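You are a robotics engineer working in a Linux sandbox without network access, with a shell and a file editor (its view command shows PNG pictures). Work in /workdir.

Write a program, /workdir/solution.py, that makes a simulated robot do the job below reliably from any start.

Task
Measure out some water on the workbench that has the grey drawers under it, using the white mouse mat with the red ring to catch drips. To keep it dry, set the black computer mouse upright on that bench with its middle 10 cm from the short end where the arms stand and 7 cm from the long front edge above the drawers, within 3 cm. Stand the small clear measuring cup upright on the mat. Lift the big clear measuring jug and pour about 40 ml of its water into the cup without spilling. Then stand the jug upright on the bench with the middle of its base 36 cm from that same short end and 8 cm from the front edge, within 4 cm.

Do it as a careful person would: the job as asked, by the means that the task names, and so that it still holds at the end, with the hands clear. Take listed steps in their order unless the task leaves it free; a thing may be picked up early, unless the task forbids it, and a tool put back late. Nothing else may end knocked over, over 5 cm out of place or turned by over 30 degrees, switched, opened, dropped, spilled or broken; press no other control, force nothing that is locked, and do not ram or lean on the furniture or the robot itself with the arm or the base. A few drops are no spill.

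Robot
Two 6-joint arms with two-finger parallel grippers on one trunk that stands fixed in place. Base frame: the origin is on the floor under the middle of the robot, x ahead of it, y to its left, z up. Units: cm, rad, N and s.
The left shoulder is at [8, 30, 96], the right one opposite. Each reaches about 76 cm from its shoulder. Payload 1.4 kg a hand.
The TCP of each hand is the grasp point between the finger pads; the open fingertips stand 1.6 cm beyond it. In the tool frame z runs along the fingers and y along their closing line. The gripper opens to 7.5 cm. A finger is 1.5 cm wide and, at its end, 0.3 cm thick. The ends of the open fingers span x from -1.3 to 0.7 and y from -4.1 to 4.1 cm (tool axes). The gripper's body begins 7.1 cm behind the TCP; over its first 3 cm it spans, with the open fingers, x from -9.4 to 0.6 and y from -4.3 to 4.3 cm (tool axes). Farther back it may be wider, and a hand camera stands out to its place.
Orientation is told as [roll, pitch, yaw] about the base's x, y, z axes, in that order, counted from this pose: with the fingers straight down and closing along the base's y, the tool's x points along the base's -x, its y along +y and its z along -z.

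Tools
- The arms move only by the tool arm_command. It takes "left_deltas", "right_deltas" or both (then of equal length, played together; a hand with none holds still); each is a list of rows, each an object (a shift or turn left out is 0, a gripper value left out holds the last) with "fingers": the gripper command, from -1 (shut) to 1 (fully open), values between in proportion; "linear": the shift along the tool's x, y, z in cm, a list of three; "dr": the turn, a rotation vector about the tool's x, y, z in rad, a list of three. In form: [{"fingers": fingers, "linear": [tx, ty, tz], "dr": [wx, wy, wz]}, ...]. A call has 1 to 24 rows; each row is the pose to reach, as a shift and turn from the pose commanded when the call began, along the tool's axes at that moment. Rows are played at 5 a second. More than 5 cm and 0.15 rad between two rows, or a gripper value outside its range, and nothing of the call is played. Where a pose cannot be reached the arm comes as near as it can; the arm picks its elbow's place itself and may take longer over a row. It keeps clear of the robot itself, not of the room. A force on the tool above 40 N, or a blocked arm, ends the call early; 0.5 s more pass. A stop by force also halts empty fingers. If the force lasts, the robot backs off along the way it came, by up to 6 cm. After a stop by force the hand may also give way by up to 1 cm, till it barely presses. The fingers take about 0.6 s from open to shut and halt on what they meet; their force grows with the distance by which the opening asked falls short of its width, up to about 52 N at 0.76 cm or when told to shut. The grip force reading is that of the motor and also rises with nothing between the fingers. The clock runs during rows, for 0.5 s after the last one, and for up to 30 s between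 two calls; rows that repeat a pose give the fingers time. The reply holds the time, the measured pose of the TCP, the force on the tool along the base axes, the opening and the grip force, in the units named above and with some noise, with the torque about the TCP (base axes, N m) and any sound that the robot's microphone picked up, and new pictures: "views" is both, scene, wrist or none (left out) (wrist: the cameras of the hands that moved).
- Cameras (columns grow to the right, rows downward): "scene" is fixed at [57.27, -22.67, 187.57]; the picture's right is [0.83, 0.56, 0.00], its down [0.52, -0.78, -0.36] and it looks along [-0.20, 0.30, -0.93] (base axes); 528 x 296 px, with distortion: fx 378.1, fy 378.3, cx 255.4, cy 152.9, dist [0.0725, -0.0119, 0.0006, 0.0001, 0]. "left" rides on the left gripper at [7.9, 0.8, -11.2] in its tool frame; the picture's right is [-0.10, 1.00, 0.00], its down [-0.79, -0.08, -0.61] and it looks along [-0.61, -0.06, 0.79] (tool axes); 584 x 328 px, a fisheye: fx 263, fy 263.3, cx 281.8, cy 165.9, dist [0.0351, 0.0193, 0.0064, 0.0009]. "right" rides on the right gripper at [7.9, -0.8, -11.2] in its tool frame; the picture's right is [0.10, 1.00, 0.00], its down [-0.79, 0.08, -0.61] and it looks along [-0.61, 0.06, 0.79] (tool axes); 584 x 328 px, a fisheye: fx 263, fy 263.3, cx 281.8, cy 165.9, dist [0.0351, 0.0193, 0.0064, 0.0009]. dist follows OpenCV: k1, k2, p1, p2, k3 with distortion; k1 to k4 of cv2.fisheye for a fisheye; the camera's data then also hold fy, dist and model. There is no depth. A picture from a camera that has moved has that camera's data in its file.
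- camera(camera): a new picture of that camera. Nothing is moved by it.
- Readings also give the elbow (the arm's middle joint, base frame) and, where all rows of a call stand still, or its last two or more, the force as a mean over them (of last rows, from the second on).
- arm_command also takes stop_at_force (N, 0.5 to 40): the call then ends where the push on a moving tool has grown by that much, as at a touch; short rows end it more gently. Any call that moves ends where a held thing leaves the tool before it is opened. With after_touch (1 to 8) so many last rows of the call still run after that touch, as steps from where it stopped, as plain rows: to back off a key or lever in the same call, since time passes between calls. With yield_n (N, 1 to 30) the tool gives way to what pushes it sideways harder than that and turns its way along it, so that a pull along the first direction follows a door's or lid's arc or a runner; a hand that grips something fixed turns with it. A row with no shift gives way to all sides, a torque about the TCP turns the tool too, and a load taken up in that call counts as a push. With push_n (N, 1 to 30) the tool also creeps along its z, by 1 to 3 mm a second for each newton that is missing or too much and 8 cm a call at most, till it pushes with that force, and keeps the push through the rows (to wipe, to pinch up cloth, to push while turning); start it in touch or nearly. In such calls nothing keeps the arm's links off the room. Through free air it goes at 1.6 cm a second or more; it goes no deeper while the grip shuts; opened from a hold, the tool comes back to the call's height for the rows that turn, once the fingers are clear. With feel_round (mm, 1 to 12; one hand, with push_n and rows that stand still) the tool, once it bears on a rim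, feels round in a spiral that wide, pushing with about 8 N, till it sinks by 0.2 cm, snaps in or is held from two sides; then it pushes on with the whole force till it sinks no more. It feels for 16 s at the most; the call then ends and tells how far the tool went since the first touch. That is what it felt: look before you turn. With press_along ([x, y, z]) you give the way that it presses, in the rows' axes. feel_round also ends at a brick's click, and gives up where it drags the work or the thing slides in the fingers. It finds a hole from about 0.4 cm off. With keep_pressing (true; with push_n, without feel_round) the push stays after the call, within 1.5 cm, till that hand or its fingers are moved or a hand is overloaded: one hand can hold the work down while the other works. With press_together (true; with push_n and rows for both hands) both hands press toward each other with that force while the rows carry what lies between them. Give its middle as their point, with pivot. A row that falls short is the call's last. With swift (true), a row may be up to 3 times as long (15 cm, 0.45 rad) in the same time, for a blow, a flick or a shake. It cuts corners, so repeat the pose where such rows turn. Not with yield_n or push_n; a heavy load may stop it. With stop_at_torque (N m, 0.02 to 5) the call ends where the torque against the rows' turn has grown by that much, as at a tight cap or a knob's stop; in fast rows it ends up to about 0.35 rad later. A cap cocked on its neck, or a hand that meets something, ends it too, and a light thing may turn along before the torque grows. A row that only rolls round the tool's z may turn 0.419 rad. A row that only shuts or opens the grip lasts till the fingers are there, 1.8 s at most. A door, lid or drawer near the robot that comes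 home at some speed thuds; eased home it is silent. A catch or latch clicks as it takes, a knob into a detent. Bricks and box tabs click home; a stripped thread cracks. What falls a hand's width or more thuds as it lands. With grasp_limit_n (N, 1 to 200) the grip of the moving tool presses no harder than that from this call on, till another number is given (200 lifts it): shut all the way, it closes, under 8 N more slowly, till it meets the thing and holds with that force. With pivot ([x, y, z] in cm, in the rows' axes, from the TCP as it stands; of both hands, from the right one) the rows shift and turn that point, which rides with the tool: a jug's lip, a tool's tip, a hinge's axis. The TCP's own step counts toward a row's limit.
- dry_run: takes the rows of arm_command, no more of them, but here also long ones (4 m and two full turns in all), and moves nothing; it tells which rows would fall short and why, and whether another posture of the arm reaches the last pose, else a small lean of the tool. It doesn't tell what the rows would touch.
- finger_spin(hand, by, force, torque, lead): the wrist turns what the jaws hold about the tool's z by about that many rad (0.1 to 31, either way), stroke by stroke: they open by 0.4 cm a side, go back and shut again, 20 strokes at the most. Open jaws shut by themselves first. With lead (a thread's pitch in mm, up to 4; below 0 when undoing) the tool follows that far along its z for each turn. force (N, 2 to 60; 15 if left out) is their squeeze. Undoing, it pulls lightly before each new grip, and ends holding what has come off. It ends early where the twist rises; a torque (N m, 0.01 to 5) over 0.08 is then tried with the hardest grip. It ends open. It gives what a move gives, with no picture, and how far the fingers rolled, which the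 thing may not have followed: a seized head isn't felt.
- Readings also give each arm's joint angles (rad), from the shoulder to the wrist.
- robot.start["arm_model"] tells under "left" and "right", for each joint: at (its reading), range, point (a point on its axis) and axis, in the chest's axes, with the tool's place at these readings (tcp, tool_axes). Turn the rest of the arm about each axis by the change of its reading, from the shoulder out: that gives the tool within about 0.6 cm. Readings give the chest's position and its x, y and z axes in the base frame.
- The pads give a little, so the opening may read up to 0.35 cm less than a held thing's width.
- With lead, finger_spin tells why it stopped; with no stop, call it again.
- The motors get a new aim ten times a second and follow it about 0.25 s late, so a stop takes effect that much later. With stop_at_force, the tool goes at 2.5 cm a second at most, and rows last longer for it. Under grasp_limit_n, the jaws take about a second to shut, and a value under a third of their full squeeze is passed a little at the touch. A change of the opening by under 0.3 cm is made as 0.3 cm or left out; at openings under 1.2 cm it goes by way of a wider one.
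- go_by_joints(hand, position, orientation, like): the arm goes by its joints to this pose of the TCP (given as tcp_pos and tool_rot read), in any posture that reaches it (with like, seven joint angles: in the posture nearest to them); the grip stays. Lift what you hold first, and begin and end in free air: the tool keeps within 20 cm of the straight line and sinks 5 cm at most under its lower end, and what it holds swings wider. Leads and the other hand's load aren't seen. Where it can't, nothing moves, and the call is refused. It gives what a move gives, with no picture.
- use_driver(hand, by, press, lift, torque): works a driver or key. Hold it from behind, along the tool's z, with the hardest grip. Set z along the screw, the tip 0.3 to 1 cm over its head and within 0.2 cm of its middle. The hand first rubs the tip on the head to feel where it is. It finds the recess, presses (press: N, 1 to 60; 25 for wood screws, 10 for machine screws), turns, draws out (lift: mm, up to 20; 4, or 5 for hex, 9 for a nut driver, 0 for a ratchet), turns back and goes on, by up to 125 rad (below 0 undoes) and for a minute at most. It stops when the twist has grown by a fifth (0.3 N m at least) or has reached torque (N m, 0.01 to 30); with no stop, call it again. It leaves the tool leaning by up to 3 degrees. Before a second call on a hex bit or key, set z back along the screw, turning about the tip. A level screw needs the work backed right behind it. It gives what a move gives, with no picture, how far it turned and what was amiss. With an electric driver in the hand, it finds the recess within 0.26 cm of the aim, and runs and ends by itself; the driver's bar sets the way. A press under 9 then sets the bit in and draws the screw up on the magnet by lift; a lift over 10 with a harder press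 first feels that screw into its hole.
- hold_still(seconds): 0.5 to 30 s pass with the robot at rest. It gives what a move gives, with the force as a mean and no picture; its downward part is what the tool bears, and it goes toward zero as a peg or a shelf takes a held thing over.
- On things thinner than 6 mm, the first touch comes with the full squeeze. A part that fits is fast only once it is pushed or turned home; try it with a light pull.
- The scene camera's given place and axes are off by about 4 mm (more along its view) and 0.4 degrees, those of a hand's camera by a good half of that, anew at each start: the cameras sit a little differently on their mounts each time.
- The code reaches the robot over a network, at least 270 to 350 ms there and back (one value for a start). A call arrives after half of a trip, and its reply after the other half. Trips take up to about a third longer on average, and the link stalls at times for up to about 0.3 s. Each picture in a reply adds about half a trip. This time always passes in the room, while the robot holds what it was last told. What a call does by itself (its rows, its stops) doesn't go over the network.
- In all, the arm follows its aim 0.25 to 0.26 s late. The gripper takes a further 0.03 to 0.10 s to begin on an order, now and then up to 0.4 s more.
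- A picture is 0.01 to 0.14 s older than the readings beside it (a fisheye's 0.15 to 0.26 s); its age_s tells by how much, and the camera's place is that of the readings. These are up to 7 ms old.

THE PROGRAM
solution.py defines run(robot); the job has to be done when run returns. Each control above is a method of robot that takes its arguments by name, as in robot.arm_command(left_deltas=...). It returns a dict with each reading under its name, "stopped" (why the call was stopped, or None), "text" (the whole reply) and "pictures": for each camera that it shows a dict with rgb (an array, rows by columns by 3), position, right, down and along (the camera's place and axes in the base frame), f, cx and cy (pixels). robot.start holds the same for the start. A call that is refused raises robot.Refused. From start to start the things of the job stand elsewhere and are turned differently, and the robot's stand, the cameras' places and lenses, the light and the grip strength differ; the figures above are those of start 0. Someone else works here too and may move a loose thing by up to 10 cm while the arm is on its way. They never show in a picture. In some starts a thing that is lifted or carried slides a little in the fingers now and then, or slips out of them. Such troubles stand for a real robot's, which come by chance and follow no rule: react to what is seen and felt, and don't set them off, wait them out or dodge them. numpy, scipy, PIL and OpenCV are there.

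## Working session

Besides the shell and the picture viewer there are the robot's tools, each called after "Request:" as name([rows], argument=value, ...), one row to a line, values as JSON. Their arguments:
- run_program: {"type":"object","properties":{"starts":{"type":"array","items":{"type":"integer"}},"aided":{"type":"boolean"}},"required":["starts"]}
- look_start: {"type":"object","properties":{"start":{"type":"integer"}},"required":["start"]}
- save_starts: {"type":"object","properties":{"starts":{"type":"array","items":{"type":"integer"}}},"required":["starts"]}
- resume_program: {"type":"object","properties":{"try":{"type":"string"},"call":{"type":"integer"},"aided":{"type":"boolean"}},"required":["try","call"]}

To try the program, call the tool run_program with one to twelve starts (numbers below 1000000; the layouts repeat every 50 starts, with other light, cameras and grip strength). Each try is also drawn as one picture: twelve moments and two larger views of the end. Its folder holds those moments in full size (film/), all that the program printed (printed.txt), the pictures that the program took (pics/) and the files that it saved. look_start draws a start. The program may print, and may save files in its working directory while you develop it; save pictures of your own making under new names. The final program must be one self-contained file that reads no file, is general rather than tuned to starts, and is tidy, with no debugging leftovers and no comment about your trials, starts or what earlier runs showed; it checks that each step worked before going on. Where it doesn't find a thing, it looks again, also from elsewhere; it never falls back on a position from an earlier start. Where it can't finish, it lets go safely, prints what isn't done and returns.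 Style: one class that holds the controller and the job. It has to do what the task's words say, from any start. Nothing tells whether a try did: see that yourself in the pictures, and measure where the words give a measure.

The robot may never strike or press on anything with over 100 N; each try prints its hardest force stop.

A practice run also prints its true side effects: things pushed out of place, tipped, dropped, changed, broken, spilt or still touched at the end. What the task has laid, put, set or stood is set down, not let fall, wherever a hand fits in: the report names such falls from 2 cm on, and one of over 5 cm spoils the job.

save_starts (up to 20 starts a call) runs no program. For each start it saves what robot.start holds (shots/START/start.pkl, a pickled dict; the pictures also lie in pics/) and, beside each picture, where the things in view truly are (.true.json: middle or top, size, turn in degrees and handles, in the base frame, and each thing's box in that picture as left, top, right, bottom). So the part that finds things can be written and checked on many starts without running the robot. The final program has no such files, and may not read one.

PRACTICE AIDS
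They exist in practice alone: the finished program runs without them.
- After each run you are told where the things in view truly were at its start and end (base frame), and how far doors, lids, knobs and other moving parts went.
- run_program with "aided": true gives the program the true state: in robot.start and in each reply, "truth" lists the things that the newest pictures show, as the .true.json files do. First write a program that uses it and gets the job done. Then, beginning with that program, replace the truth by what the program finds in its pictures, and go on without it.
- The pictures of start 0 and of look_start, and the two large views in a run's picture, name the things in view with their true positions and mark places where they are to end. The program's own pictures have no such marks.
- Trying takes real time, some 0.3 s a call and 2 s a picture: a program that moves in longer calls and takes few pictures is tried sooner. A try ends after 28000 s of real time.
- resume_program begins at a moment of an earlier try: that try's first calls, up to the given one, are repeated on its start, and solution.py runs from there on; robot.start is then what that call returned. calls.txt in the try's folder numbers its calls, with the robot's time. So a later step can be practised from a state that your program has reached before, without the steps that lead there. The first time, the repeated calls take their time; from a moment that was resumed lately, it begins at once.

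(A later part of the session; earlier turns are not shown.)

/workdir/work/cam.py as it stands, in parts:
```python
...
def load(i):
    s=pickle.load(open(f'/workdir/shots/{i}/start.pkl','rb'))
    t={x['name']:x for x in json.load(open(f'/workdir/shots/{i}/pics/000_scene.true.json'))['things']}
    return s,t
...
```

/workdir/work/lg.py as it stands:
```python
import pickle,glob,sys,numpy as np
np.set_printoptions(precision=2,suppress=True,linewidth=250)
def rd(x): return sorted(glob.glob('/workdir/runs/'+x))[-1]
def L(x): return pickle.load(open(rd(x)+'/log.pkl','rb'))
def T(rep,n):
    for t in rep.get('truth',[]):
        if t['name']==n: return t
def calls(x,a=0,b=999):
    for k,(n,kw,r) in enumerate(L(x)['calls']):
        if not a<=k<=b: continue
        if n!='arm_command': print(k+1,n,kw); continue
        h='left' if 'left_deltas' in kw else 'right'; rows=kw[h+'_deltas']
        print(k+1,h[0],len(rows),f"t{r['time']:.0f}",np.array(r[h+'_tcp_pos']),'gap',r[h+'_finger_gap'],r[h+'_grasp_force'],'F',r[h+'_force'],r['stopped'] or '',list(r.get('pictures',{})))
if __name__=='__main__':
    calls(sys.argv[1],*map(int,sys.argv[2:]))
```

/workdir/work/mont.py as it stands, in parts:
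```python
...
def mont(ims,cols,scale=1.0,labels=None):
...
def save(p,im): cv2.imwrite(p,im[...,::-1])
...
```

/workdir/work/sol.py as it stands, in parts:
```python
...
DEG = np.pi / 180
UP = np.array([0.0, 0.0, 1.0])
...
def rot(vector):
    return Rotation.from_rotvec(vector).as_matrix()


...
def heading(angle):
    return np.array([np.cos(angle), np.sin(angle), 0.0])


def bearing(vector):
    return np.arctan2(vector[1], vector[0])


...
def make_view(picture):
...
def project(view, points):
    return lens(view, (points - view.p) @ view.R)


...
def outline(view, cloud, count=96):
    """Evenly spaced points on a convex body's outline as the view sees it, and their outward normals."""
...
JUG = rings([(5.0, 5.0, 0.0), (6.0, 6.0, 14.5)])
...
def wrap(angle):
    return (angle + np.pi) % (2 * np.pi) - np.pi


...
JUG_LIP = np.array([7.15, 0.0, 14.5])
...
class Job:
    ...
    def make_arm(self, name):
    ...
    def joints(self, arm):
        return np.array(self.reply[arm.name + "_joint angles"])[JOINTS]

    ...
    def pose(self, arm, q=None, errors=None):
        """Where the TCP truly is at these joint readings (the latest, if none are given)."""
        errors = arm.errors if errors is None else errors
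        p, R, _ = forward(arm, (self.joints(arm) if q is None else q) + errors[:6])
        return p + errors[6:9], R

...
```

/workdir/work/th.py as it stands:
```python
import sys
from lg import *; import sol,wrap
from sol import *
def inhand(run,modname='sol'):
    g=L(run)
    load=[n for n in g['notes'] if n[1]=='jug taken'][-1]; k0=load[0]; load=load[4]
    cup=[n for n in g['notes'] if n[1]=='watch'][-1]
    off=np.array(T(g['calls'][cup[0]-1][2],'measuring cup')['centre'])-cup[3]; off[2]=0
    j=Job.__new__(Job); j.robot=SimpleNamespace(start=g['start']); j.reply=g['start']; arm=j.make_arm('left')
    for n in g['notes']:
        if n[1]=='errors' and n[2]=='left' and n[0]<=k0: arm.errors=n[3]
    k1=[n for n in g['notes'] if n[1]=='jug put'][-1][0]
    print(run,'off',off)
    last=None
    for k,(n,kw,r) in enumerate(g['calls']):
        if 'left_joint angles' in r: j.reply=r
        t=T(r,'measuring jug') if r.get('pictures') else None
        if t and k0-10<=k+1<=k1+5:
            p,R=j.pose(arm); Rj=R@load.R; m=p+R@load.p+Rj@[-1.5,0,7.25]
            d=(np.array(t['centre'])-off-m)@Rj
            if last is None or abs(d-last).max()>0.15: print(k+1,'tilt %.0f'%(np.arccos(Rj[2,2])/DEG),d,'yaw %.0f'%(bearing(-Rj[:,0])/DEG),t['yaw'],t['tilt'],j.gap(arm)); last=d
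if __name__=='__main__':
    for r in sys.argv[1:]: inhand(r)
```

Request:
run_program(starts=[22,30,46,4,44,17], aided=true)

```text
start 22: the program ran to its end; ended at 305 s after 183 calls; force stops 0; side effects: none; picture: runs/018_start22/film.png
truly, at the start (base frame, cm): computer mouse middle [49.6, -2.2, 94.2], turned -117.0 degrees; workbench right end top [36.1, -2.1, 92.0], turned -135.0 degrees; measuring cup middle [38.0, -18.5, 94.5], turned -81.0 degrees; mouse pad middle [54.2, -5.3, 92.1], turned -115.0 degrees; measuring jug middle [64.0, 26.0, 99.2], turned 37.0 degrees; workbench middle [113.1, 43.5, 46.0], turned -135.0 degrees; degreaser can middle [60.1, -33.5, 101.4], turned -75.0 degrees; workshop sign middle [63.8, -22.3, 104.4], turned -132.0 degrees; rear brake lever middle [39.5, 64.0, 112.8], turned to -0.0 degrees (shut 0.0, open 13.0); top chest drawer middle [75.7, 15.3, 73.7], slid to 0.0 (shut 0.0, open 38.0); gear shifter middle [37.9, 63.3, 116.2], turned to 0.0 degrees (shut 0.0, open 60.0); second chest drawer middle [75.7, 15.4, 67.6], slid to 0.0 (shut 0.0, open 38.0); vice handle middle [-4.0, -57.7, 96.1], turned to 3960.0 degrees (shut 0.0, open 6300.0)
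truly, at the end (base frame, cm): computer mouse middle [33.2, -5.2, 93.9], turned -116.0 degrees; workbench right end top [36.1, -2.1, 92.0], turned -135.0 degrees; measuring cup middle [54.3, -5.5, 94.8], turned -62.0 degrees; mouse pad middle [54.3, -5.3, 92.1], turned -115.0 degrees; measuring jug middle [53.2, 14.0, 99.4], turned 46.0 degrees; workbench middle [113.1, 43.5, 46.0], turned -135.0 degrees; degreaser can middle [60.1, -33.5, 101.4], turned -75.0 degrees; workshop sign middle [63.8, -22.3, 104.4], turned -132.0 degrees; gear shifter middle [37.9, 63.3, 116.2], turned to 0.0 degrees (shut 0.0, open 60.0); rear brake lever middle [39.5, 64.0, 112.8], turned to -0.0 degrees (shut 0.0, open 13.0)
truly, parts that move: rear brake lever turns from 0 (shut) to 13 (open) degrees: -0 at the start, -0 to -0 on the way, -0 at the end; top chest drawer slides from 0 (shut) to 380 (open) mm: 0 at the start, 0 to 0 on the way, 0 at the end; gear shifter turns from 0 (shut) to 60 (open) degrees: 0 at the start, 0 to 0 on the way, 0 at the end; second chest drawer slides from 0 (shut) to 380 (open) mm: 0 at the start, 0 to 0 on the way, 0 at the end; vice handle turns from 0 (shut) to 6300 (open) degrees: 3960 at the start, 3960 to 3960 on the way, 3960 at the end; third chest drawer slides from 0 (shut) to 380 (open) mm: 0 at the start, 0 to 0 on the way, 0 at the end; laptop lid turns from 0 (shut) to 130 (open) degrees: 111.2 at the start, 111.2 to 111.2 on the way, 111.2 at the end

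start 30: the program ran to its end; ended at 278 s after 178 calls; force stops 0; side effects: none; picture: runs/018_start30/film.png
truly, at the start (base frame, cm): computer mouse middle [49.6, 4.9, 94.2], turned -117.0 degrees; workbench right end top [36.1, 4.9, 92.0], turned -135.0 degrees; measuring cup middle [37.5, -8.3, 94.5], turned 51.0 degrees; mouse pad middle [54.2, 1.8, 92.1], turned -115.0 degrees; measuring jug middle [61.9, 30.6, 99.2], turned 39.0 degrees; workbench middle [113.1, 50.6, 46.0], turned -135.0 degrees; workshop sign middle [63.8, -15.3, 104.4], turned -132.0 degrees; top chest drawer middle [75.7, 22.4, 73.7], slid to 0.0 (shut 0.0, open 38.0); second chest drawer middle [75.7, 22.4, 67.6], slid to 0.0 (shut 0.0, open 38.0)
truly, at the end (base frame, cm): computer mouse middle [33.2, 2.1, 93.9], turned -117.0 degrees; workbench right end top [36.1, 4.9, 92.0], turned -135.0 degrees; measuring cup middle [54.2, 1.6, 94.8], turned 50.0 degrees; mouse pad middle [54.3, 1.8, 92.1], turned -115.0 degrees; measuring jug middle [53.6, 21.2, 99.4], turned 45.0 degrees; workbench middle [113.1, 50.6, 46.0], turned -135.0 degrees; degreaser can middle [60.1, -26.5, 101.4], turned -75.0 degrees; workshop sign middle [63.8, -15.3, 104.4], turned -132.0 degrees
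truly, parts that move: top chest drawer slides from 0 (shut) to 380 (open) mm: 0 at the start, 0 to 0 on the way, 0 at the end; second chest drawer slides from 0 (shut) to 380 (open) mm: 0 at the start, 0 to 0 on the way, 0 at the end; rear brake lever turns from 0 (shut) to 13 (open) degrees: -0 at the start, -0 to -0 on the way, -0 at the end; gear shifter turns from 0 (shut) to 60 (open) degrees: 0 at the start, 0 to 0 on the way, 0 at the end; third chest drawer slides from 0 (shut) to 380 (open) mm: 0 at the start, 0 to 0 on the way, 0 at the end

start 46: the program ran to its end; ended at 236 s after 125 calls; force stops 0; side effects: degreaser can tipped; polish can tipped; sign was pushed out of place; polish can was pushed out of place; degreaser can was pushed out of place; picture: runs/018_start46/film.png
truly, at the start (base frame, cm): computer mouse middle [49.6, 4.9, 94.2], turned -117.0 degrees; workbench right end top [36.1, 4.9, 92.0], turned -135.0 degrees; measuring cup middle [43.6, -17.0, 94.5], turned 38.0 degrees; mouse pad middle [54.2, 1.8, 92.1], turned -115.0 degrees; measuring jug middle [61.7, 30.9, 99.2], turned 40.0 degrees; workbench middle [113.1, 50.6, 46.0], turned -135.0 degrees; workshop sign middle [63.8, -15.3, 104.4], turned -132.0 degrees; top chest drawer middle [75.7, 22.4, 73.7], slid to 0.0 (shut 0.0, open 38.0); second chest drawer middle [75.7, 22.4, 67.6], slid to 0.0 (shut 0.0, open 38.0)
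truly, at the end (base frame, cm): computer mouse middle [33.2, 1.9, 93.9], turned -117.0 degrees; workbench right end top [36.1, 4.9, 92.0], turned -135.0 degrees; measuring cup middle [43.6, -17.0, 94.5], turned 38.0 degrees; mouse pad middle [51.7, 3.6, 92.1], turned -112.0 degrees; measuring jug middle [61.7, 30.9, 99.2], turned 40.0 degrees; workbench middle [113.1, 50.6, 46.0], turned -135.0 degrees; gear shifter middle [37.9, 70.4, 116.2], turned to 0.0 degrees (shut 0.0, open 60.0); rear brake lever middle [39.5, 71.0, 112.8], turned to -0.0 degrees (shut 0.0, open 13.0)
truly, parts that move: top chest drawer slides from 0 (shut) to 380 (open) mm: 0 at the start, 0 to 0 on the way, 0 at the end; second chest drawer slides from 0 (shut) to 380 (open) mm: 0 at the start, 0 to 0 on the way, 0 at the end; gear shifter turns from 0 (shut) to 60 (open) degrees: 0 at the start, 0 to 0 on the way, 0 at the end; rear brake lever turns from 0 (shut) to 13 (open) degrees: -0 at the start, -0 to -0 on the way, -0 at the end
^^^^
  File "/workdir/work/sol.py", line 741, in persist
    raise Trouble(f"{step.__name__} did not succeed")
sol.Trouble: shift_cup did not succeed

start 4: the program ran to its end; ended at 271 s after 181 calls; force stops 0; side effects: none; picture: runs/018_start4/film.png
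truly, at the start (base frame, cm): computer mouse middle [49.6, -2.2, 94.2], turned -117.0 degrees; workbench right end top [36.1, -2.1, 92.0], turned -135.0 degrees; measuring cup middle [43.4, -25.0, 94.5], turned 171.0 degrees; mouse pad middle [54.2, -5.3, 92.1], turned -115.0 degrees; measuring jug middle [56.2, 18.1, 99.2], turned -135.0 degrees; workbench middle [113.1, 43.5, 46.0], turned -135.0 degrees; degreaser can middle [60.1, -33.5, 101.4], turned -75.0 degrees; workshop sign middle [63.8, -22.3, 104.4], turned -132.0 degrees; rear brake lever middle [39.5, 64.0, 112.8], turned to -0.0 degrees (shut 0.0, open 13.0); top chest drawer middle [75.7, 15.3, 73.7], slid to 0.0 (shut 0.0, open 38.0); gear shifter middle [37.9, 63.3, 116.2], turned to 0.0 degrees (shut 0.0, open 60.0); second chest drawer middle [75.7, 15.4, 67.6], slid to 0.0 (shut 0.0, open 38.0)
truly, at the end (base frame, cm): computer mouse middle [33.3, -5.3, 93.9], turned -115.0 degrees; workbench right end top [36.1, -2.1, 92.0], turned -135.0 degrees; measuring cup middle [54.4, -5.2, 94.8], turned -175.0 degrees; mouse pad middle [54.3, -5.3, 92.1], turned -115.0 degrees; measuring jug middle [51.2, 11.5, 99.5], turned -132.0 degrees; workbench middle [113.1, 43.5, 46.0], turned -135.0 degrees; degreaser can middle [60.1, -33.5, 101.4], turned -75.0 degrees; workshop sign middle [63.8, -22.3, 104.4], turned -132.0 degrees; gear shifter middle [37.9, 63.3, 116.2], turned to 0.0 degrees (shut 0.0, open 60.0); rear brake lever middle [39.5, 64.0, 112.8], turned to -0.0 degrees (shut 0.0, open 13.0)
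truly, parts that move: rear brake lever turns from 0 (shut) to 13 (open) degrees: -0 at the start, -0 to -0 on the way, -0 at the end; top chest drawer slides from 0 (shut) to 380 (open) mm: 0 at the start, 0 to 0 on the way, 0 at the end; gear shifter turns from 0 (shut) to 60 (open) degrees: 0 at the start, 0 to 0 on the way, 0 at the end; second chest drawer slides from 0 (shut) to 380 (open) mm: 0 at the start, 0 to 0 on the way, 0 at the end; vice handle turns from 0 (shut) to 6300 (open) degrees: 3960 at the start, 3960 to 3960 on the way, 3960 at the end

start 44: the program ran to its end; ended at 265 s after 174 calls; force stops 0; side effects: none; picture: runs/018_start44/film.png
truly, at the start (base frame, cm): computer mouse middle [49.6, 4.9, 94.2], turned -117.0 degrees; workbench right end top [36.1, 4.9, 92.0], turned -135.0 degrees; measuring cup middle [43.0, -16.7, 94.5], turned 88.0 degrees; mouse pad middle [54.2, 1.8, 92.1], turned -115.0 degrees; measuring jug middle [60.6, 30.9, 99.2], turned -132.0 degrees; workbench middle [113.1, 50.6, 46.0], turned -135.0 degrees; degreaser can middle [60.1, -26.5, 101.4], turned -75.0 degrees; workshop sign middle [63.8, -15.3, 104.4], turned -132.0 degrees; top chest drawer middle [75.7, 22.4, 73.7], slid to 0.0 (shut 0.0, open 38.0); second chest drawer middle [75.7, 22.4, 67.6], slid to 0.0 (shut 0.0, open 38.0)
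truly, at the end (base frame, cm): computer mouse middle [33.3, 1.8, 93.9], turned -117.0 degrees; workbench right end top [36.1, 4.9, 92.0], turned -135.0 degrees; measuring cup middle [54.0, 1.6, 94.8], turned 103.0 degrees; mouse pad middle [54.3, 1.8, 92.1], turned -115.0 degrees; measuring jug middle [51.3, 18.4, 99.5], turned -133.0 degrees; workbench middle [113.1, 50.6, 46.0], turned -135.0 degrees; degreaser can middle [60.1, -26.5, 101.4], turned -75.0 degrees; workshop sign middle [63.8, -15.3, 104.4], turned -132.0 degrees
truly, parts that move: top chest drawer slides from 0 (shut) to 380 (open) mm: 0 at the start, 0 to 0 on the way, 0 at the end; second chest drawer slides from 0 (shut) to 380 (open) mm: 0 at the start, 0 to 0 on the way, 0 at the end; rear brake lever turns from 0 (shut) to 13 (open) degrees: -0 at the start, -0 to -0 on the way, -0 at the end; gear shifter turns from 0 (shut) to 60 (open) degrees: 0 at the start, 0 to 0 on the way, 0 at the end

start 17: the program ran to its end; ended at 290 s after 197 calls; force stops 0; side effects: oil cup tipped; spilled 170 ml or g; something was spilt; picture: runs/018_start17/film.png
truly, at the start (base frame, cm): computer mouse middle [49.6, 4.9, 94.2], turned -117.0 degrees; workbench right end top [36.1, 4.9, 92.0], turned -135.0 degrees; measuring cup middle [37.8, -10.7, 94.5], turned -15.0 degrees; mouse pad middle [54.2, 1.8, 92.1], turned -115.0 degrees; measuring jug middle [55.2, 25.5, 99.2], turned 44.0 degrees; workbench middle [113.1, 50.6, 46.0], turned -135.0 degrees; degreaser can middle [60.1, -26.5, 101.4], turned -75.0 degrees; workshop sign middle [63.8, -15.3, 104.4], turned -132.0 degrees; vice handle middle [-4.0, -50.6, 96.1], turned to 3960.0 degrees (shut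 0.0, open 6300.0)
truly, at the end (base frame, cm): computer mouse middle [32.9, 1.2, 93.9], turned -117.0 degrees; workbench right end top [36.1, 4.9, 92.0], turned -135.0 degrees; measuring cup middle [50.4, 5.9, 95.1], turned 55.0 degrees; mouse pad middle [54.1, 1.6, 92.1], turned -115.0 degrees; measuring jug middle [52.3, 21.6, 99.2], turned 23.0 degrees; workbench middle [113.1, 50.6, 46.0], turned -135.0 degrees; degreaser can middle [60.1, -26.5, 101.4], turned -75.0 degrees; workshop sign middle [63.8, -15.3, 104.4], turned -132.0 degrees; vice handle middle [-4.0, -50.6, 96.1], turned to 3960.0 degrees (shut 0.0, open 6300.0)
truly, parts that move: vice handle turns from 0 (shut) to 6300 (open) degrees: 3960 at the start, 3960 to 3960 on the way, 3960 at the end; top chest drawer slides from 0 (shut) to 380 (open) mm: 0 at the start, 0 to 0 on the way, 0 at the end; second chest drawer slides from 0 (shut) to 380 (open) mm: 0 at the start, 0 to 0 on the way, 0 at the end; rear brake lever turns from 0 (shut) to 13 (open) degrees: -0 at the start, -0 to -0 on the way, -0 at the end; gear shifter turns from 0 (shut) to 60 (open) degrees: 0 at the start, 0 to 0 on the way, 0 at the end; third chest drawer slides from 0 (shut) to 380 (open) mm: 0 at the start, 0 to 0 on the way, 0 at the end
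```

```bash
cd /workdir/work; grep -vE "^[0-9]+ t[0-9]+ (tip) " ../runs/018_start46/notes.txt | cut -c1-130 | sed -n 8,36p; echo; grep -vE "^[0-9]+ t[0-9]+ (look|tip) " ../runs/018_start17/notes.txt | cut -c1-130 | awk '!/gauge/ || NR%4==0' | tail -42; python th.py 018_start17
```

```text
30 t53 mouse 0.43 [33.88  1.29 92.  ] -24.00
32 t58 look right 74 [ 1.19 -0.89  0.11] [-0.61  1.73  1.68] 
34 t61 look right 93 [ 0.33 -0.02  0.1 ] [-0.16  0.58  0.53] 
34 t61 cup 0.37 [ 55.6  -22.42  92.  ]
34 t61 cup way 8.71 8.71 35.00 0.38
36 t66 look right 144 [ 0.07 -0.21  0.15] [-0.17  0.15  0.48] 
36 t66 cup near 0.42 [0.5 0.8 0. ]
46 t86 taken 0.00 [0.43 0.32 3.26]
46 t86 trouble the right hand does not hold its thing
54 t100 look right 69 [-0.1   0.09 -0.06] [-0.06 -0.04 -0.38] 
56 t104 look right 62 [-0.08  0.21  0.02] [-0.24 -0.   -0.42] 
56 t104 cup 0.39 [ 61.   -20.62  92.  ]
56 t104 cup way 39.70 9.70 35.00 0.36
58 t108 look right 30 [-1.42  0.56  0.85] [-2.21 -2.18 -3.28] 
58 t108 cup near 0.43 [1.5 0.1 0. ]
58 t108 trouble the cup is not where it was
66 t122 look right 66 [-0.01 -0.09 -0.06] [ 0.16  0.04 -0.04] 
68 t126 look right 57 [-0.07  0.09 -0.01] [-0.09 -0.06 -0.14] 
68 t126 cup 0.38 [ 61.6  -20.62  92.  ]
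68 t126 cup way 39.60 9.60 35.00 0.38
70 t130 look right 32 [-1.2   0.31  0.7 ] [-1.99 -1.95 -2.68] 
70 t130 cup near 0.43 [1.2 0.4 0. ]
82 t154 taken 2.94 [0.34 0.47 3.77]
82 t154 trouble the right hand does not hold its thing
90 t169 look right 61 [ 0.03 -0.13 -0.08] [ 0.36 -0.1  -0.01] 
92 t173 look right 19 [0. 0. 0.] [0. 0. 0.] 
92 t173 cup 0.35 [ 64.   -17.62  92.  ]
92 t173 cup way 42.07 12.07 41.00 0.38
94 t177 look right 52 [ 0.17 -0.18  0.09] [-0.06  0.16  0.46] 

4 t7 mouse 0.35 [49.35  4.6  92.3 ] -24.00
6 t11 mouse 0.39 [49.05  4.65 92.3 ] -27.00
8 t15 mouse near 0.50 [-0.1  0.2  0. ]
15 t27 taken 5.57 [ 0.3  -0.1   2.21]
23 t40 put 5.43 [ 0.35 -0.49  2.83] 2.21
29 t50 mouse 0.50 [32.7   0.95 92.  ] -27.00
34 t60 cup 0.66 [ 37.47 -11.35  92.  ]
34 t60 cup way 30.64 30.64 35.00 0.00
36 t63 cup near 0.58 [0.2 0.5 0. ]
41 t73 taken 5.87 [ 0.02 -0.01  3.17]
48 t85 put 5.77 [0.14 0.01 3.43] 3.17
53 t94 watch 0.80 [54.1   0.85 92.3 ] [-0.1 -0.5  0. ] 
55 t94 bare 
57 t100 jug wide 0.64 [54.32 24.01 92.  ]  
65 t114 jug 0.99 [54.22 24.11 92.  ] 5.50 418.47 0.32 47.00   
65 t114 grip plan 74 3 6.63
67 t118 jug near 0.72 [0.  0.3 0. ]
70 t122 jug near 0.73 [0.  0.3 0. ]
72 t124 jug near 0.74 [0.  0.3 0. ]
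74 t126 jug near 0.78 [0.1 0.3 0. ]
78 t133 jug taken 0.97 [ 0.06 -0.02 -0.01]   
85 t145 carried  
85 t145 spout -70.00
85 t145 brim 53.00
91 t159 tilted 25.00 [ 47.91  18.9  112.22]  
94 t163 tilted 39.00 [ 48.14  18.04 110.62]  
97 t167 tilted 46.00 [ 48.52  16.96 109.62]  
100 t171 empty  [54.1   0.85 92.3 ] 
108 t178 gauge 0.00 0.00 51.90 51.34 [ 0.87 -0.05  8.95] [ 0.04 -0.03] 
116 t184 gauge 0.00 0.00 53.30 52.27 [0.95 0.15 8.87] [0.05 0.08] 
124 t190 gauge 0.00 0.00 54.70 53.51 [0.87 0.19 8.82] [0.   0.01] 
132 t197 gauge 0.00 0.00 56.10 54.62 [0.97 0.13 8.72] [-0.02 -0.01] 
140 t203 gauge 0.00 0.00 57.50 56.21 [0.85 0.16 8.79] [0.01 0.1 ] 
148 t210 gauge 0.00 0.00 58.90 57.42 [0.88 0.33 9.04] [0.02 0.06] 
156 t216 gauge 0.00 0.00 60.30 58.63 [0.93 0.23 9.22] [0.43 0.82] 
164 t225 gauge 0.00 0.00 56.35 55.17 [1.37 0.48 8.67] [0.04 0.2 ] 
164 t225 calm 0.00
179 t256 jug put [ 59.49  26.2  100.81]  
183 t262 after 
186 t267 jug wide 0.69 [50.12 20.41 92.  ]  
193 t280 jug 0.68 [51.02 20.71 92.  ] 3.30 234.27 0.14 23.50   
193 t280 after [51.02 20.71 92.  ] -2.73 3.30
018_start17 off [-0.1   0.25  0.  ]
70 tilt 1 [0.1  3.72 0.11] yaw 47 44.0 0 3.29
72 tilt 1 [0.04 1.46 0.05] yaw 47 44.0 0 3.29
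74 tilt 1 [0.06 0.01 0.05] yaw 47 44.0 0 3.29
76 tilt nan [-0.14  0.09  0.05] yaw 47 44.0 0 0.97
77 tilt 0 [-0.18  0.05 -0.17] yaw 47 44.0 1 0.97
83 tilt 1 [ 0.31  1.01 -1.76] yaw 45 46.0 23 1.59
84 tilt 1 [-0.13  0.92 -2.21] yaw 45 46.0 23 0.97
93 tilt 38 [-0.11  1.07 -2.31] yaw 110 111.0 47 0.97
97 tilt 46 [ 0.02  1.05 -2.13] yaw 109 111.0 53 0.97
164 tilt 55 [ 0.2   0.87 -1.9 ] yaw 113 115.0 61 0.97
179 tilt 3 [-0.13 -0.4  -1.02] yaw 45 37.0 12 0.99
183 tilt 9 [0.28 8.94 0.21] yaw 47 23.0 0 2.99/workdir/work/th.py:21: RuntimeWarning: invalid value encountered in arccos
  if last is None or abs(d-last).max()>0.15: print(k+1,'tilt %.0f'%(np.arccos(Rj[2,2])/DEG),d,'yaw %.0f'%(bearing(-Rj[:,0])/DEG),t['yaw'],t['tilt'],j.gap(arm)); last=d
```

View /workdir/runs/018_start17/film.png

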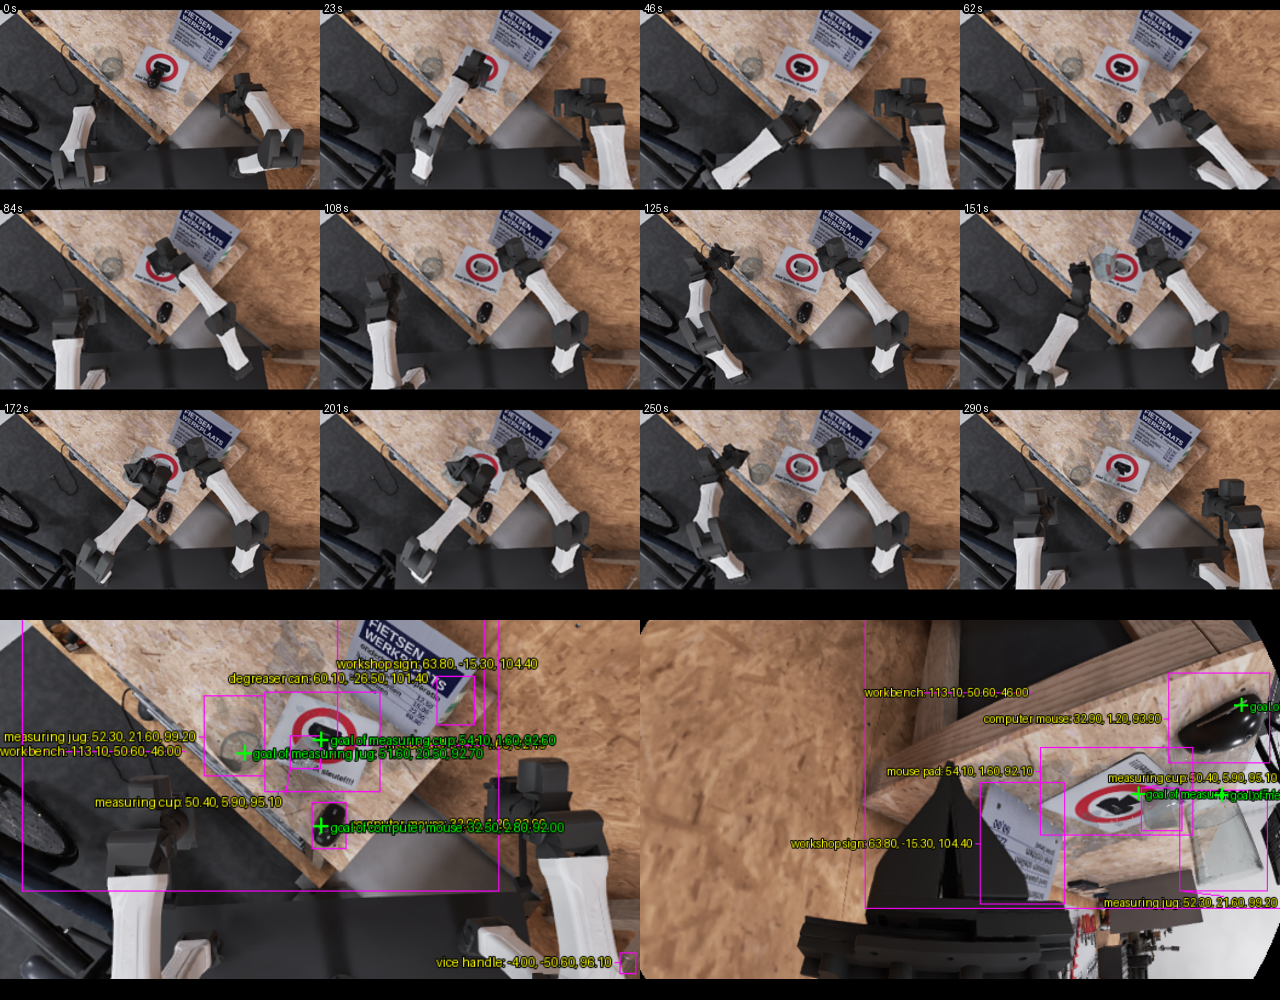

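```bash
cd /workdir/work; python lg.py 018_start17 75 86; python lg.py 018_start17 178 196 | cut -c1-110; cat > t1.py <<'E'
from lp import *
g=L('018_start17')
print(g['calls'][82][2]['text'][:300])
for k in range(178,197):
    t=T(g['calls'][k][2],'measuring cup')
    if t: print(k+1,t['centre'],t['tilt'],end='; ')
ims=[g['calls'][k-1][2]['pictures']['left']['rgb'][::-1,::-1] for k in (78,85)]+[g['calls'][83][2]['pictures']['right']['rgb'][::-1,::-1]]
g=L('018_start46')
ims+=[g['calls'][k-1][2]['pictures']['right']['rgb'][::-1,::-1] for k in (34,36)]+[cv2.resize(g['calls'][29][2]['pictures']['scene']['rgb'],(584,328))]
save('a.png',mont(ims,3,0.93))
E
python t1.py
```

```text
76 camera {'camera': 'scene'}
77 l 2 t131 [61.95 30.81 97.23] gap 0.97 51.3 F [-8.0, -1.8, -5.9]  ['left']
78 l 2 t133 [61.96 30.79 97.26] gap 0.97 50.2 F [-4.3, -0.1, -5.8]  ['left']
79 l 8 t135 [62.01 30.81 97.3 ] gap 0.97 50.6 F [-4.8, -1.6, -5.1]  []
80 l 8 t138 [62.22 30.94 99.  ] gap 0.97 51.2 F [-1.7, 0.0, -9.5]  []
81 l 2 t139 [62.07 30.87 99.87] gap 0.97 50.9 F [5.6, 1.9, -6.5]  []
82 l 8 t142 [ 60.04  26.13 105.  ] gap 1.59 22.7 F [-0.2, 0.9, -8.7]  []
83 camera {'camera': 'right'}
84 l 2 t144 [ 59.86  25.8  105.28] gap 0.97 50.9 F [2.6, 0.6, -5.3]  ['left']
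85 l 2 t145 [ 59.86  25.8  105.29] gap 0.97 50.4 F [1.8, 1.1, -4.6]  ['left']
86 l 24 t151 [ 51.29  19.16 105.47] gap 0.97 51.1 F [1.6, -0.7, -4.0]  []
87 l 6 t153 [ 49.28  18.07 106.  ] gap 0.97 50.8 F [-5.8, 5.7, -9.6]  []
179 camera {'camera': 'scene'}
180 l 4 t258 [58.63 26.76 91.86] gap 2.97 0.0 F [-0.7, 1.6, 1.7]  []
181 l 8 t260 [53.95 31.11 92.71] gap 2.99 0.1 F [5.7, 0.8, -0.7]  []
182 l 3 t262 [52.36 33.18 97.64] gap 2.99 0.1 F [-0.2, -1.9, -2.4]  []
183 camera {'camera': 'right'}
184 camera {'camera': 'scene'}
185 l 12 t266 [ 40.08  15.99 113.31] gap 0.0 39.3 F [-5.5, 4.3, -7.9]  []
186 l 2 t267 [ 40.08  15.99 113.32] gap 0.0 39.5 F [-4.4, 2.3, -5.0]  ['left']
187 l 4 t270 [ 32.03  15.85 107.23] gap 0.0 39.4 F [4.2, -0.4, 5.4]  []
188 l 2 t271 [ 32.02  15.85 107.22] gap 0.0 39.2 F [2.9, -0.6, 3.7]  ['left']
189 l 7 t274 [ 37.73  31.92 105.6 ] gap 0.0 38.6 F [-2.0, -1.0, -1.8]  []
190 l 2 t275 [ 37.75  31.91 105.57] gap 0.0 38.6 F [0.2, -0.7, 2.1]  ['left']
191 l 4 t278 [ 43.99  35.71 103.48] gap 0.0 38.9 F [0.1, -2.2, 0.3]  []
192 l 2 t279 [ 44.01  35.73 103.5 ] gap 0.0 39.5 F [-3.0, -1.3, -1.2]  ['left']
193 l 2 t280 [ 44.01  35.74 103.51] gap 0.0 39.2 F [-2.2, -2.2, -2.0]  ['left']
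194 l 6 t284 [ 29.88  30.09 104.9 ] gap 0.0 38.8 F [0.6, 2.0, -4.1]  []
195 go_by_joints {'hand': 'left', 'position': [29.95930885149275, 30.118365609946533, 105.21905734706213], 'or
196 r 13 t289 [ 30.36 -29.6  106.23] gap 0.0 36.0 F [-0.6, 1.3, -1.4]  []
197 go_by_joints {'hand': 'right', 'position': [30.119996979346617, -29.698303158556552, 106.15346301842943], 
taken
179 [54.0, 1.1, 94.8] 0; 180 [50.4, 5.9, 95.1] 84; 181 [50.4, 5.9, 95.1] 84; 182 [50.4, 5.9, 95.1] 84; 183 [50.4, 5.9, 95.1] 84; 184 [50.4, 5.9, 95.1] 84; 185 [50.4, 5.9, 95.1] 84; 186 [50.4, 5.9, 95.1] 84; 187 [50.4, 5.9, 95.1] 84; 188 [50.4, 5.9, 95.1] 84; 189 [50.4, 5.9, 95.1] 84; 190 [50.4, 5.9, 95.1] 84; 191 [50.4, 5.9, 95.1] 84; 192 [50.4, 5.9, 95.1] 84; 193 [50.4, 5.9, 95.1] 84; 194 [50.4, 5.9, 95.1] 84; 195 [50.4, 5.9, 95.1] 84; 196 [50.4, 5.9, 95.1] 84; 197 [50.4, 5.9, 95.1] 84; Traceback (most recent call last):
  File "/workdir/work/t1.py", line 7, in <module>
    ims=[g['calls'][k-1][2]['pictures']['left']['rgb'][::-1,::-1] for k in (78,85)]+[g['calls'][83][2]['pictures']['right']['rgb'][::-1,::-1]]
                                                                                     ~~~~~~~~~~~~~~~~~~~~~~~~~~~~~^^^^^^^^^
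KeyError: 'right'
```

View /workdir/work/a.png

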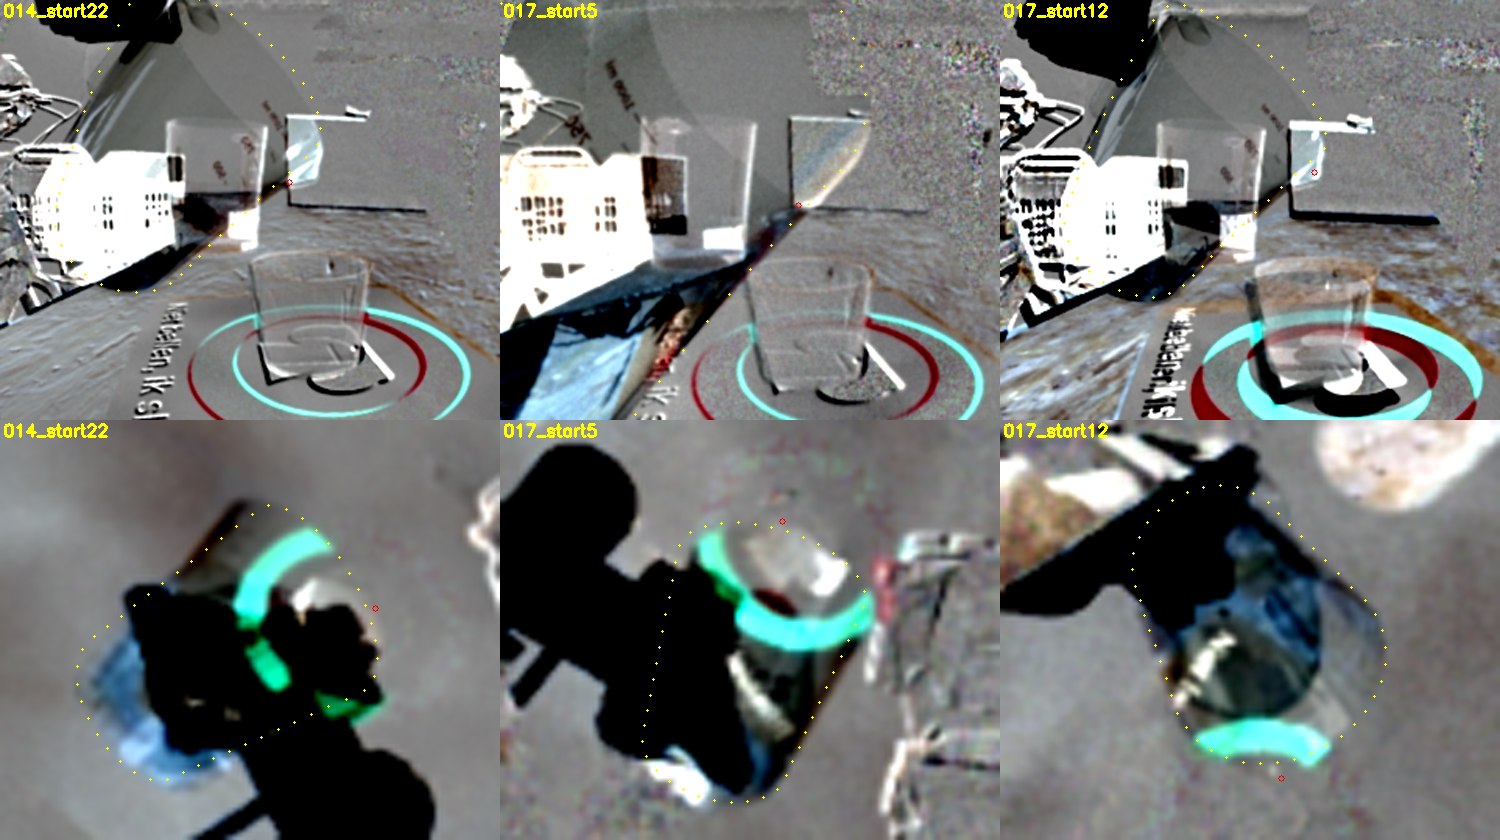

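```bash
cd /workdir/work; python lg.py 018_start17 165 179 | cut -c1-110; cat > t1.py <<'E'
from lp import *
g=L('018_start17')
for k in range(170,181):
    r=g['calls'][k][2]; t=T(r,'measuring jug'); print(k+1,t and (t['centre'],t['tilt'],t['yaw']),r.get('left_elbow'),[l for l in r['text'].split('\n') if 'sound' in l or 'reach' in l])
ims=[g['calls'][k-1][2]['pictures']['left']['rgb'][::-1,::-1] for k in (78,85)]+[g['calls'][82][2]['pictures']['right']['rgb'][::-1,::-1]]
g=L('018_start46')
ims+=[g['calls'][k-1][2]['pictures']['right']['rgb'][::-1,::-1] for k in (34,36)]+[cv2.resize(g['calls'][29][2]['pictures']['scene']['rgb'],(584,328))]
save('a.png',mont(ims,3,0.93))
E
python t1.py
```

```text
166 l 2 t232 [ 49.37  17.82 104.78] gap 0.97 51.4 F [2.5, -2.3, -2.3]  []
167 l 24 t238 [ 57.35  24.42 104.36] gap 0.97 51.0 F [-6.0, -1.6, -6.5]  []
168 l 6 t240 [ 58.85  25.62 104.68] gap 0.97 50.3 F [-8.7, -2.7, -7.1]  []
169 l 2 t241 [ 59.44  25.74 104.6 ] gap 0.97 51.4 F [-5.4, -1.3, -5.7]  []
170 l 9 t244 [ 59.92  25.74 100.31] gap 0.94 51.2 F [-1.9, -0.5, 1.8]  []
171 l 2 t245 [ 59.98  25.61 100.2 ] gap 0.94 50.5 F [-2.7, 0.6, 2.6]  []
172 l 2 t246 [ 60.03  25.71 100.09] gap 0.94 51.1 F [0.8, 1.5, 4.9]  []
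173 l 2 t247 [60.22 26.01 99.6 ] gap 0.97 51.5 F [-1.2, 0.3, 5.6]  []
174 l 5 t249 [60.42 26.06 99.4 ] gap 0.97 50.8 F [0.6, 0.9, 9.7]  []
175 l 1 t250 [60.43 26.07 99.4 ] gap 0.97 51.0 F [3.4, 2.6, 10.3]  []
176 l 1 t252 [60.44 26.09 99.35] gap 0.97 51.2 F [0.6, 1.9, 10.0]  []
177 l 1 t253 [60.44 26.08 99.36] gap 0.97 50.9 F [-2.8, 0.3, 7.3]  []
178 l 10 t256 [60.53 26.2  99.15] gap 0.99 51.3 F [0.4, 1.9, 13.9]  []
179 camera {'camera': 'scene'}
180 l 4 t258 [58.63 26.76 91.86] gap 2.97 0.0 F [-0.7, 1.6, 1.7]  []
171 ([53.4, 20.0, 100.5], 20, 44.0) [20.0, 32.11, 119.43] []
172 ([53.4, 20.1, 100.5], 20, 44.0) [20.0, 32.11, 119.43] []
173 ([53.4, 20.7, 100.3], 16, 41.0) [20.11, 32.1, 119.38] []
174 ([53.3, 21.0, 100.2], 13, 38.0) [20.2, 32.2, 119.31] []
175 ([53.2, 21.1, 100.1], 13, 37.0) [20.2, 32.2, 119.31] []
176 ([53.2, 21.1, 100.1], 12, 37.0) [20.2, 32.2, 119.31] []
177 ([53.2, 21.1, 100.1], 12, 37.0) [20.2, 32.2, 119.31] []
178 ([53.3, 21.2, 100.1], 12, 37.0) [20.41, 32.31, 119.19] []
179 ([53.3, 21.2, 100.1], 12, 37.0) None []
180 ([52.6, 21.6, 99.3], 0, 21.0) [22.0, 32.5, 118.29] []
181 ([52.3, 21.6, 99.2], 0, 23.0) [18.91, 33.61, 119.79] []
```

View /workdir/work/a.png

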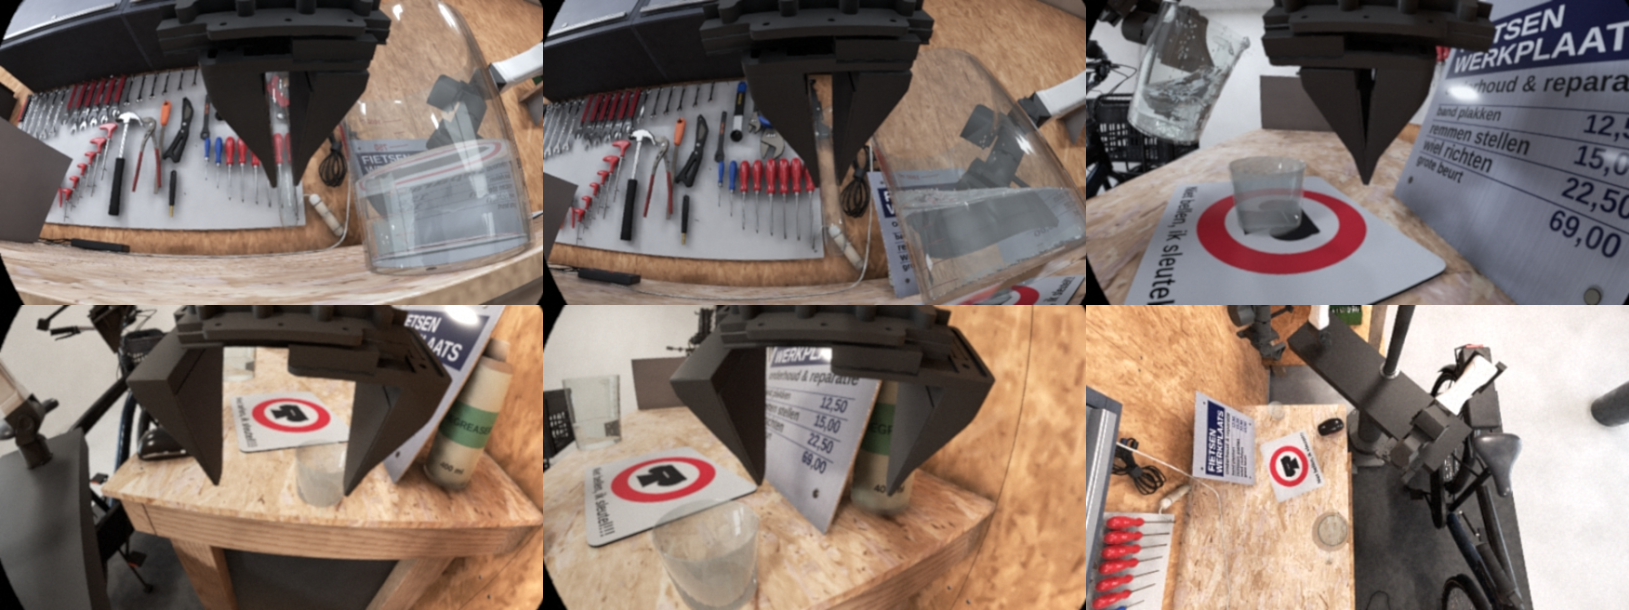

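```bash
cd /workdir/work
cat > lp.py <<'E'
import sys
from lg import *; from mont import *; import sol
from sol import *
def full(v):
    return make_view(dict(rgb=v.rgb,position=v.p,right=v.R[:,0],down=v.R[:,1],along=v.R[:,2],f=v.f[0],fy=v.f[1],cx=v.c[0],cy=v.c[1],dist=v.k,model='fisheye' if v.fisheye else 'x'))
def cases(run):
    g=L(run); N=g['notes']
    kt=[n for n in N if n[1]=='jug taken'][-1]; k0=kt[0]; load=kt[4]
    w=[n for n in N if n[1]=='watch'][-1]; cup=w[3]; r0=full(([n for n in N if n[1]=='bare'] or [w])[-1][-1])
    s0=[make_view(r['pictures']['scene']) for n,kw,r in g['calls'][w[0]:k0] if n=='camera' and 'scene' in r['pictures']][0]
    j=Job.__new__(Job); j.robot=SimpleNamespace(start=g['start']); j.reply=g['start']; arm=j.make_arm('left')
    for n in N:
        if n[1]=='errors' and n[2]=='left' and n[0]<=k0: arm.errors=n[3]
    for n in N:
        if n[1] in('tilted','empty'):
            k=n[0]-1
            while 'left_joint angles' not in g['calls'][k][2]: k-=1
            r=g['calls'][k][2]; j.reply=r; p,R=j.pose(arm); Rj=R@load.R; foot=p+R@load.p
            t=T(g['calls'][n[0]-1][2],'measuring jug'); c=T(g['calls'][n[0]-1][2],'measuring cup')
            if n[1]=='empty':
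                if len(n)<5: continue
                s1,r1=full(n[4]),full(n[2])
            else: s1,r1=make_view(r['pictures']['scene']),full(n[-1])
            off=np.array(c['centre'])-cup-[0,0,2.5]
            sp=bearing(Rj[:,2]); tl=np.arccos(Rj[2,2])
            Rt=rot((t['tilt']*DEG-tl)*heading(sp+np.pi/2))@Rj; Rt=rot(0.5*wrap(t['yaw']*DEG+np.pi-bearing(Rt[:,0]))*UP)@Rt
            ft=np.array(t['centre'])-off+Rt@[1.5,0,-7.25]
            yield SimpleNamespace(run=run,tilt=tl,s0=s0,s1=s1,r0=r0,r1=r1,foot=foot,R=Rj,ft=ft,Rt=Rt,cup=cup,sp=sp,vol=load.volume,tcp=p,axes=R,left=r.get('pictures',{}).get('left'),arm=arm,j=j,q=j.joints(arm),t=t)
RUNS='014_start12 014_start22 014_start3 014_start5 017_start5 017_start12 018_start22 018_start30 018_start4 018_start44 018_start17'.split()
if __name__=='__main__':
    ims=[];lab=[]
    for run in sys.argv[1:]:
        c=list(cases(run))[-1]; b=c.r1
        print(run,(c.ft+c.Rt@JUG_LIP-c.foot-c.R@JUG_LIP)@rot(c.sp*UP),c.t['tilt']-c.tilt/DEG)
        u=project(b,np.vstack([outline(b,JUG@c.Rt.T+c.ft,32)[0],JUG[72::4]@c.Rt.T+c.ft])); l=project(b,c.ft+c.Rt@JUG_LIP)
        im=cv2.resize(b.rgb[::-1,::-1][0:280,:310],None,fx=1.7,fy=1.7,interpolation=cv2.INTER_CUBIC); f=lambda u:([583,327]-u+0.5)*1.7
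        for x in f(u): cv2.circle(im,tuple(x.astype(int)),1,(0,255,0),-1)
        cv2.circle(im,tuple(f(l).astype(int)),3,(255,0,0),1)
        ims.append(im);lab.append(run)
    save('a.png',mont(ims,3,1,lab))
E
python lp.py 018_start22 018_start30 018_start4 018_start44 018_start17 014_start3
```

```text
018_start22 [-0.48  1.05 -0.51] 2.0558362357418716
018_start30 [-0.35  0.2   0.05] 1.2549632479602622
018_start4 [-0.55  0.49 -0.39] 0.4829475687892568
018_start44 [ 0.19  0.34 -0.77] 1.76598137939542
018_start17 [-2.09  1.29 -2.69] 7.010306503620512
014_start3 [-0.4   0.31 -0.36] 1.7628185972116341
```

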